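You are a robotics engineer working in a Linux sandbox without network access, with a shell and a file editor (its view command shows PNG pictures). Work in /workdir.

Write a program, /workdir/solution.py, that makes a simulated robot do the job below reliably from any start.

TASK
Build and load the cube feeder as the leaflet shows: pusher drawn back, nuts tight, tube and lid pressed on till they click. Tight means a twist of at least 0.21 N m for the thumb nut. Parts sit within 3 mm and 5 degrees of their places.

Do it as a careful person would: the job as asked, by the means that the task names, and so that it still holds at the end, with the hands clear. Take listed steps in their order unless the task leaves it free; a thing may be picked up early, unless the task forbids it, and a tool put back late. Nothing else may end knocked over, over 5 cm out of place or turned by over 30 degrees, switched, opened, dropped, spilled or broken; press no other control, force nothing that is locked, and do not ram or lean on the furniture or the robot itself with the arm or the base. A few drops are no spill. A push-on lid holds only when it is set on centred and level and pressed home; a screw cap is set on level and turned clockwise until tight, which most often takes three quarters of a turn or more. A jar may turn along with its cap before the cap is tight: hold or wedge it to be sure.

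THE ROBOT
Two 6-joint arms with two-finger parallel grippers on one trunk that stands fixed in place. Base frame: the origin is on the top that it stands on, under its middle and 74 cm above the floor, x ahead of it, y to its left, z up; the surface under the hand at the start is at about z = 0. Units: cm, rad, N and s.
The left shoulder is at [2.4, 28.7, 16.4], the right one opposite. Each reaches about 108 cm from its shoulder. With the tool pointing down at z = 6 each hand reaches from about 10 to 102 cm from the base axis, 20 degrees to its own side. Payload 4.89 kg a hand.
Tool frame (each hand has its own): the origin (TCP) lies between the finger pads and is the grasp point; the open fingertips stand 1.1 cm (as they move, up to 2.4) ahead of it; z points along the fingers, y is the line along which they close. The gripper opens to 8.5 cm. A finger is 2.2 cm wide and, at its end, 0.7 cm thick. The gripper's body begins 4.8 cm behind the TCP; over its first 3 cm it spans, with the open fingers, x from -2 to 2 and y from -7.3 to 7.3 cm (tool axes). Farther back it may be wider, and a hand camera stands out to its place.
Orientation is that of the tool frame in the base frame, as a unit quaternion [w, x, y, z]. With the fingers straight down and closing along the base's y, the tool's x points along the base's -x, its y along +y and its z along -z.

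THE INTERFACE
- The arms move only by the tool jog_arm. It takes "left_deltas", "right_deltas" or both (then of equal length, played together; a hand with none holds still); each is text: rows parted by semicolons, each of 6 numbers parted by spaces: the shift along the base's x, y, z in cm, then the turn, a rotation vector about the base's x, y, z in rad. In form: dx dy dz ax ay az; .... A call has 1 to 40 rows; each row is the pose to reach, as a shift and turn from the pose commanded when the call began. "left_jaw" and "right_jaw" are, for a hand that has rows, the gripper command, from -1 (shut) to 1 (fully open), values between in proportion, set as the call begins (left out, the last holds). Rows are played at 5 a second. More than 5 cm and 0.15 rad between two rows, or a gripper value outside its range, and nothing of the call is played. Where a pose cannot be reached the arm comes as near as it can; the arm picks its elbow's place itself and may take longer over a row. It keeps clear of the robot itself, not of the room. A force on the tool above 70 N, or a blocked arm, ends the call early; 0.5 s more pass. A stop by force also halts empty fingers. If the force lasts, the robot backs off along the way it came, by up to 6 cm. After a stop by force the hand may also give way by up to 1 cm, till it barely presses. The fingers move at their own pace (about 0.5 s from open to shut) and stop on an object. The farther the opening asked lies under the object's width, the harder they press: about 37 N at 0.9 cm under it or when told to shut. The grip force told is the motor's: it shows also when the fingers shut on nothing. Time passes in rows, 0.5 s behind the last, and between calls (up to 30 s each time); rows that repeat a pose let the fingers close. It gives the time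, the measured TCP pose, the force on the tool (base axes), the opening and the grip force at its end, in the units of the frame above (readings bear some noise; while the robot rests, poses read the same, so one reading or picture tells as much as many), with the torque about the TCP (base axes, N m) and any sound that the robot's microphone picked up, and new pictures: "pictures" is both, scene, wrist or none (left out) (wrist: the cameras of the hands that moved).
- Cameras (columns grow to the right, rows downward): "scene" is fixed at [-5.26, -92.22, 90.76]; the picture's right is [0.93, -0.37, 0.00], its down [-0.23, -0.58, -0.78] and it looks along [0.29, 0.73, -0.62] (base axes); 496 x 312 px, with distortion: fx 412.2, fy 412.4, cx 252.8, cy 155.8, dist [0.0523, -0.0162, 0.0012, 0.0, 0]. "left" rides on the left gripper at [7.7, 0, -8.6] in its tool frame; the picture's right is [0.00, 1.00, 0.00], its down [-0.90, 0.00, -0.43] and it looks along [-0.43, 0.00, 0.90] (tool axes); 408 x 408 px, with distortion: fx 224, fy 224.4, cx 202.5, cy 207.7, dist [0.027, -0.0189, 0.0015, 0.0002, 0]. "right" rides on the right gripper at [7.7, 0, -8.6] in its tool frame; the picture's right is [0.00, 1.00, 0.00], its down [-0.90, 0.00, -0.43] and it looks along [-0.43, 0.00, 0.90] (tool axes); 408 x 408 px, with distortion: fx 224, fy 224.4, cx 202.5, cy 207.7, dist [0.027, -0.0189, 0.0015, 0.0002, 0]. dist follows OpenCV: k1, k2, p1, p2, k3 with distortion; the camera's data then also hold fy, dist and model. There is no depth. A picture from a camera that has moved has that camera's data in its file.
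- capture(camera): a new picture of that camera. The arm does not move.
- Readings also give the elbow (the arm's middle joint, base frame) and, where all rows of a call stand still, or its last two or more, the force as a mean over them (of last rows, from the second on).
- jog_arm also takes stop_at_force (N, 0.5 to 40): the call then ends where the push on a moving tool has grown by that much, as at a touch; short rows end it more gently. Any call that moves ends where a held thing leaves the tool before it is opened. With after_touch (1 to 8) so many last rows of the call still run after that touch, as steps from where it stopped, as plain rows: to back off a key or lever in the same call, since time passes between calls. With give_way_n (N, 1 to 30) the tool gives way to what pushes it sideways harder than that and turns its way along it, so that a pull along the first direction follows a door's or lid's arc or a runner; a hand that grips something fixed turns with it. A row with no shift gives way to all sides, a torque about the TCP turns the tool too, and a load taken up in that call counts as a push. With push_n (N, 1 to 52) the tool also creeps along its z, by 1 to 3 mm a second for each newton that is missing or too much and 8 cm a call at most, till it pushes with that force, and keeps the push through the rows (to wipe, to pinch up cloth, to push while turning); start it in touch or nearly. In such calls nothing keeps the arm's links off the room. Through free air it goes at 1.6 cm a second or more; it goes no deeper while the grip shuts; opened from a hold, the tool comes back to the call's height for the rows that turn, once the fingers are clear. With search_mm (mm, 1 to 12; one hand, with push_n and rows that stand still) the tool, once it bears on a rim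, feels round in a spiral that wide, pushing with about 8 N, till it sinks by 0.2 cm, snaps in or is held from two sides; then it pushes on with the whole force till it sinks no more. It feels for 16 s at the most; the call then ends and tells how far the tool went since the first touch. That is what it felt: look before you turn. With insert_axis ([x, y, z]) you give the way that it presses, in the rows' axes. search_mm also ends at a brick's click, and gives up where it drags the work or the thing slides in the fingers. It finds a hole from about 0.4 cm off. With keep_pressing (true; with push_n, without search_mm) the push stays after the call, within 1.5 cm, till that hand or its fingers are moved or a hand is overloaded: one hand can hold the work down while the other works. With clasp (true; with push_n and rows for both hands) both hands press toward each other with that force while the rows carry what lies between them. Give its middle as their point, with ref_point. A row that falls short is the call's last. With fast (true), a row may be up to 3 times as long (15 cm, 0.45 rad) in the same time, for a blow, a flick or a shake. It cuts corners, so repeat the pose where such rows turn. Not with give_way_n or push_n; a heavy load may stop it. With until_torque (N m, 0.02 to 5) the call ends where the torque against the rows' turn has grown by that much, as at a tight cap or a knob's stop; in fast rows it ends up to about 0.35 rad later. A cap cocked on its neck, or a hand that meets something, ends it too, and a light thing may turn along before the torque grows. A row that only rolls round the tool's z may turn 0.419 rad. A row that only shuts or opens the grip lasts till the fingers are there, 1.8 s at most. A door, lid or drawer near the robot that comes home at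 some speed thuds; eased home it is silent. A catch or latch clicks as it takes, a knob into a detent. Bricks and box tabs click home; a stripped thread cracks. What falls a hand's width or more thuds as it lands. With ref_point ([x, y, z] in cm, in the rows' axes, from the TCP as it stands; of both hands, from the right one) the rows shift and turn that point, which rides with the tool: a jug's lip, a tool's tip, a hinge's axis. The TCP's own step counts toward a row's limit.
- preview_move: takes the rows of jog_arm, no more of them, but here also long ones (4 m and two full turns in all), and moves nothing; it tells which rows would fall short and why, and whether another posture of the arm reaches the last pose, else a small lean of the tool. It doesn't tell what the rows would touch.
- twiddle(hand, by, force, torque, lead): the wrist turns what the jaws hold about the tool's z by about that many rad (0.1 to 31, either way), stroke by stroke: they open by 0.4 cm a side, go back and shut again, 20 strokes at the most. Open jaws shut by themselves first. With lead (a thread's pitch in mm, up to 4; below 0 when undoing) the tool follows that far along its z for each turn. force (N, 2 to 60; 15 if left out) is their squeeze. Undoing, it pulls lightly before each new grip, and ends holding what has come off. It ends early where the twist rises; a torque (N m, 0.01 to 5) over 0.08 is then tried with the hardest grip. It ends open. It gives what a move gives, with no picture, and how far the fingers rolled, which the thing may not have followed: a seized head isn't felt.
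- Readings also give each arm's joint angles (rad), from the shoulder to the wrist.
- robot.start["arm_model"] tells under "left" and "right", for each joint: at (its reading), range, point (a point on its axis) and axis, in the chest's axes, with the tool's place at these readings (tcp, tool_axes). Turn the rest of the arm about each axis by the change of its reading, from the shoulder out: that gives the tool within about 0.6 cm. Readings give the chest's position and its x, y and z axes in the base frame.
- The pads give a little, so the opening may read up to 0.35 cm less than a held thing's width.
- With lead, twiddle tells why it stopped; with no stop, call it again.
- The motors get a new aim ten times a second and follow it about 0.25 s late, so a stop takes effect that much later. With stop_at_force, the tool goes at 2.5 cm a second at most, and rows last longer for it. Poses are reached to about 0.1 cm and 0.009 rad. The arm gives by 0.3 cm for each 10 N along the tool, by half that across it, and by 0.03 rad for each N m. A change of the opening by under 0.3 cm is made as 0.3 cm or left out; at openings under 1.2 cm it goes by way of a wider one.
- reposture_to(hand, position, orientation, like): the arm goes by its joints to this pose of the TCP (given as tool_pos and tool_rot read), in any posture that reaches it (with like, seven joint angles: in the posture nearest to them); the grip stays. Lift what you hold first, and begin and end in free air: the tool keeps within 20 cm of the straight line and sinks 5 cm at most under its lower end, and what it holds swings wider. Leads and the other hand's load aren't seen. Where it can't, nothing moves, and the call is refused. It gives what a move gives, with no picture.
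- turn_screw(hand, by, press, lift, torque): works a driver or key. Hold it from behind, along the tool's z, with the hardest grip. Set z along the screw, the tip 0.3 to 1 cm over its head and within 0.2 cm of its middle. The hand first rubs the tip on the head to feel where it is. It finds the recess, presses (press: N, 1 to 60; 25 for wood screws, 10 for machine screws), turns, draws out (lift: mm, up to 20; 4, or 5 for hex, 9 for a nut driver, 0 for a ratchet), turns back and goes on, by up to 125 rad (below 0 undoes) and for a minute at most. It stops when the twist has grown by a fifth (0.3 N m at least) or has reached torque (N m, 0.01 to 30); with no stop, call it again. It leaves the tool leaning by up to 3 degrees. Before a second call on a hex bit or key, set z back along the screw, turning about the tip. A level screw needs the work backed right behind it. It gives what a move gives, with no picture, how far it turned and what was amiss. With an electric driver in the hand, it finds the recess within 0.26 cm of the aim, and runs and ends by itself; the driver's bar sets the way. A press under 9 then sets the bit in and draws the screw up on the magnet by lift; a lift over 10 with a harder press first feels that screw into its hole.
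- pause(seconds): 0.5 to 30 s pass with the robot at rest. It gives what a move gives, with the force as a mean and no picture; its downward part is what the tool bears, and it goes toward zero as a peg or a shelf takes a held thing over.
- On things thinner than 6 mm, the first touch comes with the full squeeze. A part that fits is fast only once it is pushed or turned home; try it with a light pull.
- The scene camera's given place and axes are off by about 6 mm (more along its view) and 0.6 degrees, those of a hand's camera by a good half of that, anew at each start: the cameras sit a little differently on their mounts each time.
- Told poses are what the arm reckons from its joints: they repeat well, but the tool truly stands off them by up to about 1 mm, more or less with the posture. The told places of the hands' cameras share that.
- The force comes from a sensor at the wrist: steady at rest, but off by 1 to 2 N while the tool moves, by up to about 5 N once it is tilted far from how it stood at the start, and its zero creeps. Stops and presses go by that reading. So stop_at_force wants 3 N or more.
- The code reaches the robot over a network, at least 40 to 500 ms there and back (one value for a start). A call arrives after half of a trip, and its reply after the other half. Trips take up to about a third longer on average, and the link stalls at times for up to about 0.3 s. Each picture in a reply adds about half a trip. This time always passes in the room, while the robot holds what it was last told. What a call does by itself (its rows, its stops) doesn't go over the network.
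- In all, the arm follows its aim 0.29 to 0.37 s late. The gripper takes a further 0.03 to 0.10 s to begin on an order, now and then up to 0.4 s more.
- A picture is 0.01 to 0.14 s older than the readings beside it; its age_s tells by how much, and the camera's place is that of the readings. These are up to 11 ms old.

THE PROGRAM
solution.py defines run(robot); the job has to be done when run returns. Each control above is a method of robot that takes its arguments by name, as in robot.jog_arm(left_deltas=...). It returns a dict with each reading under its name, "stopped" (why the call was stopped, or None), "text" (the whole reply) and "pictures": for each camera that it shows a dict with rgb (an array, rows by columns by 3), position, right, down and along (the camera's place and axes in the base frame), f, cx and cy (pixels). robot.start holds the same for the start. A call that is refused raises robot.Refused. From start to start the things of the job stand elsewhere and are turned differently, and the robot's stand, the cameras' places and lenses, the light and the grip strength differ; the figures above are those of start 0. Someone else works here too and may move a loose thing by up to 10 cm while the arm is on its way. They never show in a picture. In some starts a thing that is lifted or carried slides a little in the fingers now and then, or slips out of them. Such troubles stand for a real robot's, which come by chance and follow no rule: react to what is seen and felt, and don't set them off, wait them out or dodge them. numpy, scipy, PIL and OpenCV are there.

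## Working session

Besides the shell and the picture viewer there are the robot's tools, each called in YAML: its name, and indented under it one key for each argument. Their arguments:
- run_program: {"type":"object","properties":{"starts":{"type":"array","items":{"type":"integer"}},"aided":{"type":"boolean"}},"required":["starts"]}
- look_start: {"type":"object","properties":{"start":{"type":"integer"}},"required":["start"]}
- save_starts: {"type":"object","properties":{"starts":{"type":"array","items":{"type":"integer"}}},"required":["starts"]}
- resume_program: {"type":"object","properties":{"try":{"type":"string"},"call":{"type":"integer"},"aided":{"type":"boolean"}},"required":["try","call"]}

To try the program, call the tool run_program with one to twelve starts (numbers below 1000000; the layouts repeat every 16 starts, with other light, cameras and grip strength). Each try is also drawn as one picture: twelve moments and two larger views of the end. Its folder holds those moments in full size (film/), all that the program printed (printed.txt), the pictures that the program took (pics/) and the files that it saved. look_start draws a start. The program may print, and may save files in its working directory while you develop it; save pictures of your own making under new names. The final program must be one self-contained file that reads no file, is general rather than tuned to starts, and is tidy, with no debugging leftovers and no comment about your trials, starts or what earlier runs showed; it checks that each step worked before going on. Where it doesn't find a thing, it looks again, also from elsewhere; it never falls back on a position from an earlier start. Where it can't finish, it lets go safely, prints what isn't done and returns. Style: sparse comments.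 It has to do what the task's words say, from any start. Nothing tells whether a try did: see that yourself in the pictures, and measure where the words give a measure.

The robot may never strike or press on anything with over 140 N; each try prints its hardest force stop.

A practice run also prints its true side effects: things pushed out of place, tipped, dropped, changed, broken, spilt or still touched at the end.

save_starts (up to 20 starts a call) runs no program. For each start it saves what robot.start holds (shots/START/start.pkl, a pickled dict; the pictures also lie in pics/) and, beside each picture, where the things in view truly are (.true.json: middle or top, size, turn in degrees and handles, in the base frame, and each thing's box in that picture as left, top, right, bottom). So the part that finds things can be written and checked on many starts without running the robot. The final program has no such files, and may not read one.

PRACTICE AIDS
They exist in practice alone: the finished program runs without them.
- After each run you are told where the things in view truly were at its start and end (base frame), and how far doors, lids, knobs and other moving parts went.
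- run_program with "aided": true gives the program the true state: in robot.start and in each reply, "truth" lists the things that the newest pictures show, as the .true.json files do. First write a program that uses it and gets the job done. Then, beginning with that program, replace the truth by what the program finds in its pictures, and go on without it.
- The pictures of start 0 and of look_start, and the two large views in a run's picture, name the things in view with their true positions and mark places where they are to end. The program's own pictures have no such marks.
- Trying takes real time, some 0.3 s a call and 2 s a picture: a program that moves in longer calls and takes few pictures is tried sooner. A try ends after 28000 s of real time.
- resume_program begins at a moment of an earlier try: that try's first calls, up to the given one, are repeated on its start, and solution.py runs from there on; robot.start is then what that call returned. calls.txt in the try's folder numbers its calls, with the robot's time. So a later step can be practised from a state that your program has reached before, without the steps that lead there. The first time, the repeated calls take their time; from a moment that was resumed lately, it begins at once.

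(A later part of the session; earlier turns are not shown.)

View /workdir/m.png

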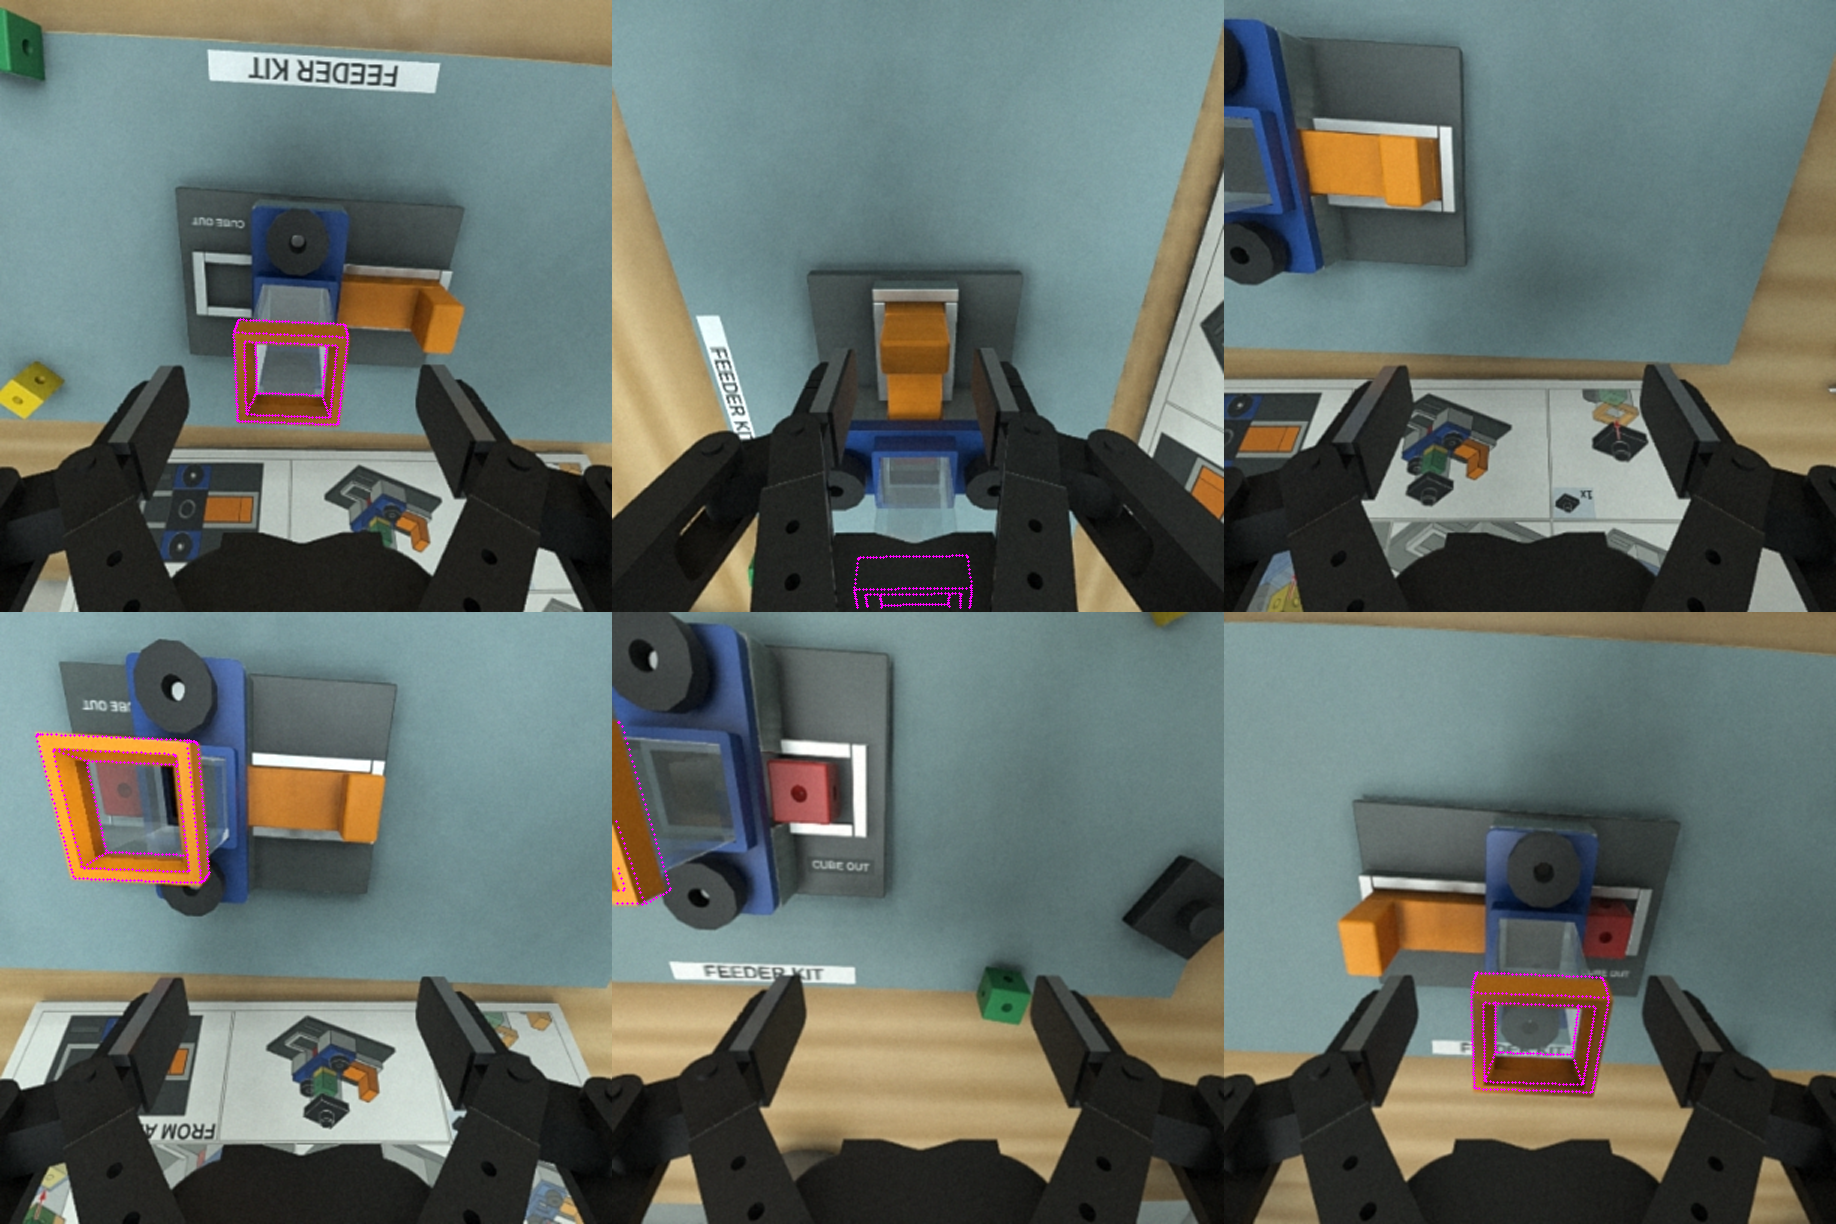

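```bash
cd /workdir/runs; for d in 024_start24 025_start45 030_start1; do echo $d; grep -B3 -A4 "pop" $d/log.txt | cut -c1-150; done; grep -ho "'heard': '[a-z ,]*'" 0[2-3]*/log.txt | sort | uniq -c
```

```text
024_start24
[c359 v88 635s] tracked tube 0.94 [-0.02 -0.    0.  ] 0.0
[c362 v88 639s] lowered [-0.01  0.03  0.76] [-0.6 -0.1  1. ]
[c363 v88 640s] pressed {} [0.01 0.04 0.73] [-1.5 -0.8  7.5]
[c364 v88 646s]    > jog_arm stopped in row 5 (right hand): it sank and bears again, or is held from two sides; the commanded pose is now the measured
[c364 v88 646s] pressed {'search_mm': 3} [ 0.07 -0.15  0.12] [-0.3  0.3  2. ]
[c365 v88 648s]    > jog_arm  {'heard': 'snap, snap'} [34.58 -0.05 13.92] [-5.1 -0.3 25.1]
[c365 v88 648s] pressed home [ 0.06 -0.05 -0.02] [-5.1 -0.3 25.1]
[c372 v90 655s] base 0.81 [ 0.04  -0.026  0.   ] 0.01
025_start45
[c325 v84 629s] tracked tube 0.85 [ 0.01 -0.01 -0.  ] -0.1
[c327 v84 632s] lowered [0.07 0.03 0.91] [0.5 0.  0.9]
[c328 v84 634s] pressed {} [0.08 0.03 0.89] [-0.4 -0.2  8.2]
[c329 v84 639s]    > jog_arm stopped in row 5 (right hand): it sank and bears again, or is held from two sides; the commanded pose is now the measured
[c329 v84 639s] pressed {'search_mm': 3} [-0.15  0.04  0.25] [-0.8  0.   2. ]
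[c330 v84 641s]    > jog_arm  {'heard': 'snap'} [ 35.96 -16.98  13.89] [-6.4 -2.5 24.5]
[c330 v84 641s] pressed home [-0.1   0.02  0.12] [-6.4 -2.5 24.5]
[c337 v86 649s] base 0.77 [0.02  0.025 0.   ] 0.11
030_start1
[c530 v143 1033s] base 0.81 [ 0.074 -0.013 -0.   ] -0.34
[c534 v145 1039s] examined green cube right 0.83 [ 36.64 -11.56  13.07] [78.7 44.3]
[c536 v146 1044s] above green cube 0.72 [-0.09 -0.12  0.  ] lean 28 depth 0.05 w 2.5
[c538 v146 1048s]    > jog_arm  {'heard': 'pop'} [ 36.34 -12.6   15.14] [ 0.7 -1.2  3.2]
[c539 v146 1050s] gripped green cube 2.55 35.9 [ 0.4 -2.6  6.4]
[c542 v147 1054s] in hand green cube (0.85, [0.0, 0.01, -0.18], 0) (0.85, [0.05, 0.01, -0.29], 0)
[c543 v147 1058s] set down green cube [ 0.03 -0.04  0.08]
[c549 v149 1067s] examined green cube right 0.88 [ 37.15 -25.06   2.57] [179.6   0.8]
      3 'heard': 'pop'
      1 'heard': 'pop, snap'
     53 'heard': 'snap'
      1 'heard': 'snap, snap'
     22 'heard': 'thud'
```

```bash
cd /workdir/dev && wc -l p*.py && cat p3_motion.py
```

```text
   318 p1_geometry.py
   562 p2_vision.py
   392 p3_motion.py
   926 p4_task.py
  2198 total


# ---------------------------------------------------------------- arms

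class Trouble(Exception):
    """A step did not go as planned and may be tried again."""


def screw(point, axis, angle):
    T = np.eye(4)
    T[:3, :3] = cv2.Rodrigues(axis * angle)[0]
    T[:3, 3] = point - T[:3, :3] @ point
    return T


def least_distance(A, B):
    return np.linalg.norm(A[:, None] - B[None], axis=2).min()


def rods(*points):
    return np.vstack([np.linspace(a, b, 12) for a, b in zip(points, points[1:])])


def upper_links(joints):
    return rods(joints[0] * (1, 1, 0), joints[0], joints[1], joints[2] + joints[1] - joints[0])


MAST = rods(np.zeros(3), 30 * UP, 60 * UP)
HAND_TIPS = [(8, 0, -10), (0, 6, -5), (0, -6, -5), (0, 4, 0), (0, -4, 0), (0, 0, -14)]


class Arm:
    def __init__(self, robot, side, readings):
        self.robot, self.side, self.readings, self.eye = robot, side, readings, Eye()
        self.sign = 1 if side == "left" else -1
        self.part = self.grasp = self.grip = None
        self.calibrated = False
        self.missed, self.heard = [], ""
        model = robot.start["arm_model"][side]
        chest = pose(robot.start["chest position"])
        chest[:3, :3] = np.array(robot.start["chest axes"], float).T
        self.live = [i for i, axis in enumerate(model["axis"]) if norm(axis) > 0.5]
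        self.points = apply(chest, np.array(model["point"])[self.live])
        self.axes = np.array([chest[:3, :3] @ model["axis"][i] / norm(model["axis"][i]) for i in self.live])
        self.q0, self.range = np.array(model["at"])[self.live], np.array(model["range"])[self.live]
        self.tool0 = self.tool
        self.roll_sign = np.sign(self.axes[-1] @ self.tool0[:3, 2])
        self.rest = placed(DOWN, (40, self.sign * 44, 30))
        self.neighbour = upper_links(self.forward(self.inverse(self.rest))[2]) * (1, -1, 1)

    def reading(self, name):
        return self.readings[f"{self.side}_{name}"]

    @property
    def tool(self):
        w, x, y, z = self.reading("tool_rot")
        return pose(self.reading("tool_pos"), Rotation.from_quat([x, y, z, w]).as_rotvec())

    @property
    def width(self):
        return float(np.clip(self.reading("grip_width"), 0, FULL_OPEN))

    @property
    def force(self):
        return np.array(self.reading("force"), float)

    @property
    def twist(self):
        """The torque that resists a clockwise turn of the tool."""
        return -float(self.tool[:3, 2] @ self.reading("ft_torque"))

    @property
    def joints(self):
        return np.array(self.reading("joint angles"), float)[self.live]

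    @property
    def holding(self):
        return self.part is not None and self.width > self.grasp.width - 0.6 and self.reading("finger_force") > 5

    @property
    def overlap(self):
        return overlap(self.part.shape, self.grip, self.grasp.width)

    def forward(self, q):
        T, columns = np.eye(4), []
        for point, axis, angle in zip(self.points, self.axes, q - self.q0):
            columns.append((apply(T, point), T[:3, :3] @ axis))
            T = T @ screw(point, axis, angle)
        T = T @ self.tool0
        points, axes = map(np.array, zip(*columns))
        return T, np.c_[np.cross(axes, T[:3, 3] - points) / 30, axes].T, points

    def inverse(self, goal):
        q = self.q0.copy()
        q[-1] += self.roll_sign * yaw_of(inv(self.tool0) @ goal)
        for _ in range(30):
            T, J, _ = self.forward(q)
            error = np.r_[(goal[:3, 3] - T[:3, 3]) / 30, turn_between(T, goal)]
            if norm(error) < 2e-3:
                q[-1] = wrap(q[-1])
                return q
            step = np.linalg.solve(J.T @ J + 1e-3 * np.eye(6), J.T @ error)
            q += step / max(1, np.abs(step).max() / 0.4)
        return None

    def clear_of_robot(self, q, spare):
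        tool, _, joints = self.forward(q)
        own, wrist, hand = upper_links(joints), rods(*joints[3:]), apply(tool, HAND_TIPS)
        return all(least_distance(A, B) > least + spare for A, B, least in (
            (wrist[12:], own[:12], 19.6), (wrist[:12], own[:12], 15.5), (hand, own, 11.5), (wrist, MAST, 10),
            (hand, MAST, 9), (wrist, self.neighbour, 18), (hand, self.neighbour, 12.5)))

    def solve(self, goal, spare=0.6, roll_margin=0.25):
        """Joint angles for this tool pose in the arm's own posture, or None where it cannot be taken."""
        if any(norm(goal[:3, 3] - T[:3, 3]) < 3 and norm(turn_between(goal, T)) < 0.25 for T in self.missed):
            return None
        q = self.inverse(goal)
        if q is None or abs(np.sin(q[4])) < 0.35 or q[3] > 3.0:
            return None
        margin = np.r_[np.full(5, 0.02 + 0.04 * spare), roll_margin]
        within = (q > self.range[:, 0] + margin) & (q < self.range[:, 1] - margin)
        return q if within.all() and self.clear_of_robot(q, spare) else None

    def call(self, control, **arguments):
        try:
            reply = getattr(self.robot, control)(**arguments)
        except self.robot.Refused as refusal:
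            raise Trouble(f"{control} was refused: {refusal}")
        self.readings.update(reply)
        self.heard += str(reply.get("heard") or "")
        return reply

    def play(self, deltas, width=None, **options):
        if width is not None:
            options[f"{self.side}_jaw"] = float(np.clip(2 * width / FULL_OPEN - 1, -1, 1))
        rows = ";".join(" ".join(f"{v:.4f}" for v in row) for row in deltas)
        return self.call("jog_arm", **{f"{self.side}_deltas": rows}, **options)

    def jog(self, goals, width=None, **options):
        start = self.tool
        return self.play([np.r_[T[:3, 3] - start[:3, 3], turn_between(start, T)] for T in goals], width, **options)

    def line(self, A, B, roll=0.0, stride=4.0):
        """Poses from A to B, on which the wrist's last joint takes the given roll."""
        unrolled = B @ rot_z(-roll)
        turn = norm(turn_between(A, unrolled)) + abs(roll)
        n = int(np.ceil(max(norm(B[:3, 3] - A[:3, 3]) / stride, turn / 0.135, 1)))
        return [blend(A, unrolled, s) @ rot_z(s * roll) for s in np.arange(1, n + 1) / n]

    def follow(self, goals, width=None):
        goals = list(goals)
        while goals:
            start, n = self.tool, min(len(goals), 40)
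            if norm(goals[0][:3, 3] - start[:3, 3]) > 4.9 or norm(turn_between(start, goals[0])) > 0.148:
                goals = self.line(start, goals[0]) + goals[1:]
                continue
            stopped = self.jog(goals[:n], width)["stopped"]
            if stopped:
                raise Trouble(f"the {self.side} arm was stopped: {stopped}")
            goals = goals[n:]

    def move(self, goal, width=None, stride=4.0):
        self.follow(self.line(self.tool, goal, stride=stride), width)

    def back_off(self, distance):
        self.move(self.tool @ pose((0, 0, -distance)), stride=1.5)

    def set_width(self, width):
        self.follow([self.tool] * 2, width)

    def feel(self, goal, force, stride=0.3):
        """Goes toward goal till the tool meets that force; tells whether it did."""
        stride = max(stride, norm(goal[:3, 3] - self.tool[:3, 3]) / 38)
        stopped = self.jog(self.line(self.tool, goal, stride=stride), stop_at_force=force)["stopped"]
        if stopped and "force" not in stopped:
            raise Trouble(f"the {self.side} arm was stopped: {stopped}")
        return bool(stopped)

    def press(self, force, seconds=1.0, **options):
        return self.play(np.zeros((int(5 * seconds), 6)), push_n=force, **options)

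    def roll(self, angle, shift=np.zeros(3), width=None, **options):
        """Shifts while the fingers move, then rolls about the tool's own axis."""
        axis, n = self.tool[:3, 2], int(np.ceil(abs(angle) / 0.4))
        shares = np.r_[np.zeros(0 if width is None else 3), np.arange(1, n + 1) / max(n, 1)]
        return self.play([np.r_[shift, s * angle * axis] for s in shares], width, **options)

    def steady_twist(self):
        self.call("pause", seconds=0.5)
        return self.twist

    def roll_left(self):
        """How far the wrist can still roll clockwise."""
        return self.range[-1, 1] - 0.12 - self.roll_sign * self.joints[-1]

    def settle(self, goal, point=(0, 0, 0), tolerance=0.035):
        """Trims the pose till this point of the tool stands over its goal."""
        for trial in range(6):
            error = apply(goal, point) - apply(self.tool, point)
            turn = turn_between(self.tool, goal)
            if norm(error[:2]) < tolerance + 0.006 * trial and abs(error[2]) < 0.12 and norm(turn) < 0.008:
                return
            gain = 1.0 if norm(error) > 0.15 else 0.7
            step = np.r_[gain * error, turn * (norm(turn) > 0.005)]
            self.move(nudged(self.tool, apply(self.tool, point), step), stride=1.0)

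    def look(self):
        picture = self.call("capture", camera=self.side)["pictures"][self.side]
        return View(picture, self.tool, self.width, self.eye)


# ---------------------------------------------------------------- what is in the way

def body_margin(points):
    return np.clip(-0.2 * (points[:, 2] + 1), 0, 0.8)


class Bench:
    """Where things are, and how near a set of points comes to them."""

    def __init__(self):
        self.parts = kit_parts()
        self.board = self.leaflet = self.base = None
        self.clutter = np.zeros((len(MAP_X), len(MAP_Y)), np.float32)
        self.bad_spots = []

    def assembly(self, without=None):
        return [(BASE, self.base)] + [(p.shape, p.pose) for p in self.parts.values() if p.fitted and p is not without]

    def things(self, without=None):
        things = [(p.shape, p.pose) for p in self.parts.values() if p.pose is not None and p is not without]
        if self.base is not None:
            things.append((BASE, self.base))
        if self.leaflet is not None:
            things.append((LEAFLET, self.leaflet @ rot_x(PI / 2)))
        return things

    def ground_gap(self, X):
        gap = X[:, 2]
        return gap if self.board is None else np.minimum(gap, BOARD.distance(apply(inv(self.board), X)))

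    def bed_gap(self, X):
        """How far these points float over, or sink into, what a loose part may lie on."""
        gaps = [shape.distance(apply(inv(T), X), True).min() for shape, T in self.assembly()]
        return min(self.ground_gap(X).min(), *gaps)

    def clutter_height(self, X):
        cells = np.round((X[:, :2] - cell_point(0, 0)) / CELL).astype(int)
        return self.clutter[tuple(np.clip(cells, 0, np.array(self.clutter.shape) - 1).T)]

    def cluttered(self, point):
        return bool(self.clutter_height(point[None])[0] > 0)

    def claim(self, part):
        """What was taken for clutter where the part lies was the part itself."""
        if self.cluttered(part.middle):
            x, y, _ = part.middle
            self.clutter[np.hypot(MAP_X[:, None] - x, MAP_Y - y) < part.shape.radius + 1.3] = 0

    def part_gap(self, X, without=None):
        """Each point's distance from the nearest known thing; 3 at most."""
        gap = np.full(len(X), 3.0)
        for shape, T in self.things(without):
            local = apply(inv(T), X)
            near = np.linalg.norm(local - shape.middle, axis=1) < shape.radius + 3
            if near.any():
                gap[near] = np.minimum(gap[near], shape.distance(local[near]))
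        return gap

    def gap(self, X, without=None):
        heights = self.clutter_height(X)
        return np.minimum(self.part_gap(X, without), np.where(heights > 0, X[:, 2] - heights, 3.0))

    def headroom(self, T, points):
        return (self.ground_gap(apply(T, points)) - body_margin(points)).min()

    def room(self, T, points, without=None):
        """The hand's distance from the ground and from things."""
        return self.headroom(T, points), (self.gap(apply(T, points), without) - body_margin(points)).min()

    def off_board(self, point):
        return (np.abs(apply(inv(self.board), (*point[:2], 0))[:2]) - np.array(BOARD_SIZE) / 2).max()

    def on_feeder(self, point):
        x, y, _ = apply(inv(self.base), point)
        return abs(x) < 9 and abs(y) < 6.2

    def level_at(self, point):
        return BOARD_TOP if self.off_board(point) < 0 else 0.0

    def in_work_area(self, point):
        if self.off_board(point) > 16:
            return False
        x, y, _ = apply(inv(self.leaflet), point)
        return abs(y) > 21 or x < 0.5 * point[2] - 0.5

    def note_clutter(self, views):
        """Takes whatever is neither table, board nor part of the kit as standing in the way."""
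        ground, seen = ground_map(views, ["wood", "board"], 0.6)
        cells = np.argwhere(seen & (ground < 0.3))
        X = np.c_[cell_point(*cells.T).T, np.zeros(len(cells))]
        known = BOARD.distance(apply(inv(self.board), X + 0.6 * UP)) < 1
        for view in views:
            drawn = sum(view.draw(shape.all_solids, T) for shape, T in self.things())
            known |= view.lookup(cv2.dilate(drawn, np.ones((7, 7), np.uint8)), view.project(X + 0.6 * UP)) > 0
        mask = np.zeros(ground.shape, np.uint8)
        mask[tuple(cells[~known].T)] = 1
        depth = cv2.distanceTransform(cv2.morphologyEx(mask, cv2.MORPH_OPEN, np.ones((2, 2), np.uint8)), cv2.DIST_L2, 3)
        heights = np.where(depth > 0, np.clip(3.5 * (depth * CELL - 0.6), 1.4, 8), 0).astype(np.float32)
        self.clutter = cv2.dilate(heights, np.ones((3, 3), np.uint8))


# ---------------------------------------------------------------- grasps

X_AXIS, Y_AXIS = np.eye(3)[:2]
MOST_LEAN = 1.32
SLANTS = {LID: [rot_x(0.8)], BRIDGE: [rot_x(1.35)]}  # let go like this, they settle upright


class Grasp:
    """The pads close along axis on a point of the part; their tips pass it by depth along approach."""

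    def __init__(self, point, axis, width, approach, depth, play=0.8):
        self.width, self.depth = width, depth
        self.opening = min(width + 2 * play, FULL_OPEN)
        self.play = play
        self.tool = pose(np.asarray(point, float) + (depth - reach_of(width)) * approach)
        self.tool[:3, :3] = np.c_[np.cross(axis, approach), axis, approach]


def round_axes(n):
    return [R[:3, 0] for R in spins(n)]


def fitting_grasps(part):
    """Grasps from straight above, with which the part can be put in its place."""
    point, axes, width, depth = {
        PUSHER: ((-2.4, 0, 2.6), [Y_AXIS, -Y_AXIS], 2.8, 1.0),
        BRIDGE: ((0, 0, 1.4), round_axes(4), 4.2, 0.42),
        NUT: ((0, 0, 1.1), round_axes(12), 2.9, 0.4),
        TUBE: ((0, 0, 6.1), round_axes(4), 4.0, 0.9),
        CUBE: ((0, 0, 2.0), round_axes(4), 2.5, 0.5),
        LID: ((0, 0, 0.7), round_axes(4), 4.7, 0.45)}[part.shape]
    return [Grasp(point, axis, width, -UP, depth, play) for play in (0.9, 0.45) for axis in axes]


def pinches(shape):
    """Every pair of faces that the pads can hold: their middle, their normal and their distance."""
    return {
        PUSHER: [((-1.5, 0, 1.3), Y_AXIS, 2.8), ((-2.72, 0, 3.4), Y_AXIS, 2.8), ((-2.72, 0, 3.8), X_AXIS, 1.55),
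                 ((0, 0, 1.3), X_AXIS, 7.0), ((-0.6, 0, 1.2), UP, 2.4), ((1.5, 0, 1.2), UP, 2.4),
                 ((1.5, 0, 1.2), Y_AXIS, 2.8)],
        BRIDGE: [((0, 0, 1.4), X_AXIS, 4.2), ((0, 0, 1.4), Y_AXIS, 4.2)]
        + [((0, y, 0.4), X_AXIS, 4.8) for y in (0, -3.8, 3.8)] + [((0, y, 0.4), UP, 0.8) for y in (-4, 4)],
        NUT: [((0, 0, z), axis, 2.9) for axis in round_axes(12)[:6] for z in (0.72, 1.1)] + [((0, 0, 0.75), UP, 1.5)],
        TUBE: [((0, 0, z), axis, w) for axis in (X_AXIS, Y_AXIS) for z, w in ((6.1, 4.0), (3.3, 3.3), (1.2, 3.3))],
        CUBE: [((0, 0, 1.25), axis, 2.5) for axis in (X_AXIS, Y_AXIS, UP)],
        LID: [((0, 0, 0.6), axis, 4.7) for axis in (X_AXIS, Y_AXIS)]
        + [((0, 0, 1.85), axis, 1.95) for axis in round_axes(8)[:4]]}[shape]


@functools.cache
def handling_grasps(shape):
    """Grasps from all round each pinch, for setting a part down elsewhere or another way up."""
    grasps, depths = [], (0.6, 0.3, 0.05, -0.45) if shape is CUBE else (1.0, 0.6, 0.3, 0.05)
    for point, axis, width in pinches(shape):
        first = X_AXIS if abs(axis[2]) > 0.5 else -UP
        shut = hand_points(width + 0.25)
        for lean, depth in itertools.product(np.radians(np.arange(0, 360, 15)), depths):
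            approach = pose(turn=axis * lean)[:3, :3] @ first
            if shape.distance(apply(Grasp(point, axis, width, approach, depth).tool, shut)).min() > 0.02:
                grasps += [Grasp(point, s * axis, width, approach, depth, play) for s in (1, -1) for play in (0.8, 0.4)]
    return grasps


def lean_of(tool):
    return PI - tilt_of(tool)


@functools.cache
def lay_downs(part, stage):
    """Cost, grasp and rest for each way to lay the part down: upright (stage 0), on a side (1) or upside down (2)."""
    faces = (FACES[:1] + SLANTS.get(part.shape, []), FACES[2:], FACES[1:2])[stage]
    rests = {tuple((F @ S)[2, :3].round(2)): rest_at(part.shape, F @ S, (0, 0), 0)
             for F in faces for S in part.symmetries}
    pairs = []
    for R, grasp in itertools.product(rests.values(), handling_grasps(part.shape)):
        tool, points = R @ grasp.tool, hand_points(grasp.opening)
        if lean_of(tool) < MOST_LEAN and (apply(tool, points)[:, 2] - body_margin(points)).min() > 0.13:
            hold = min(grasp.depth, 0.8) + 0.4 * grasp.play - 0.04 * grasp.width
            pairs.append((lean_of(tool) ** 2 + 0.5 * apply(R, part.shape.middle)[2] - hold, grasp, R))
    return pairs
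```

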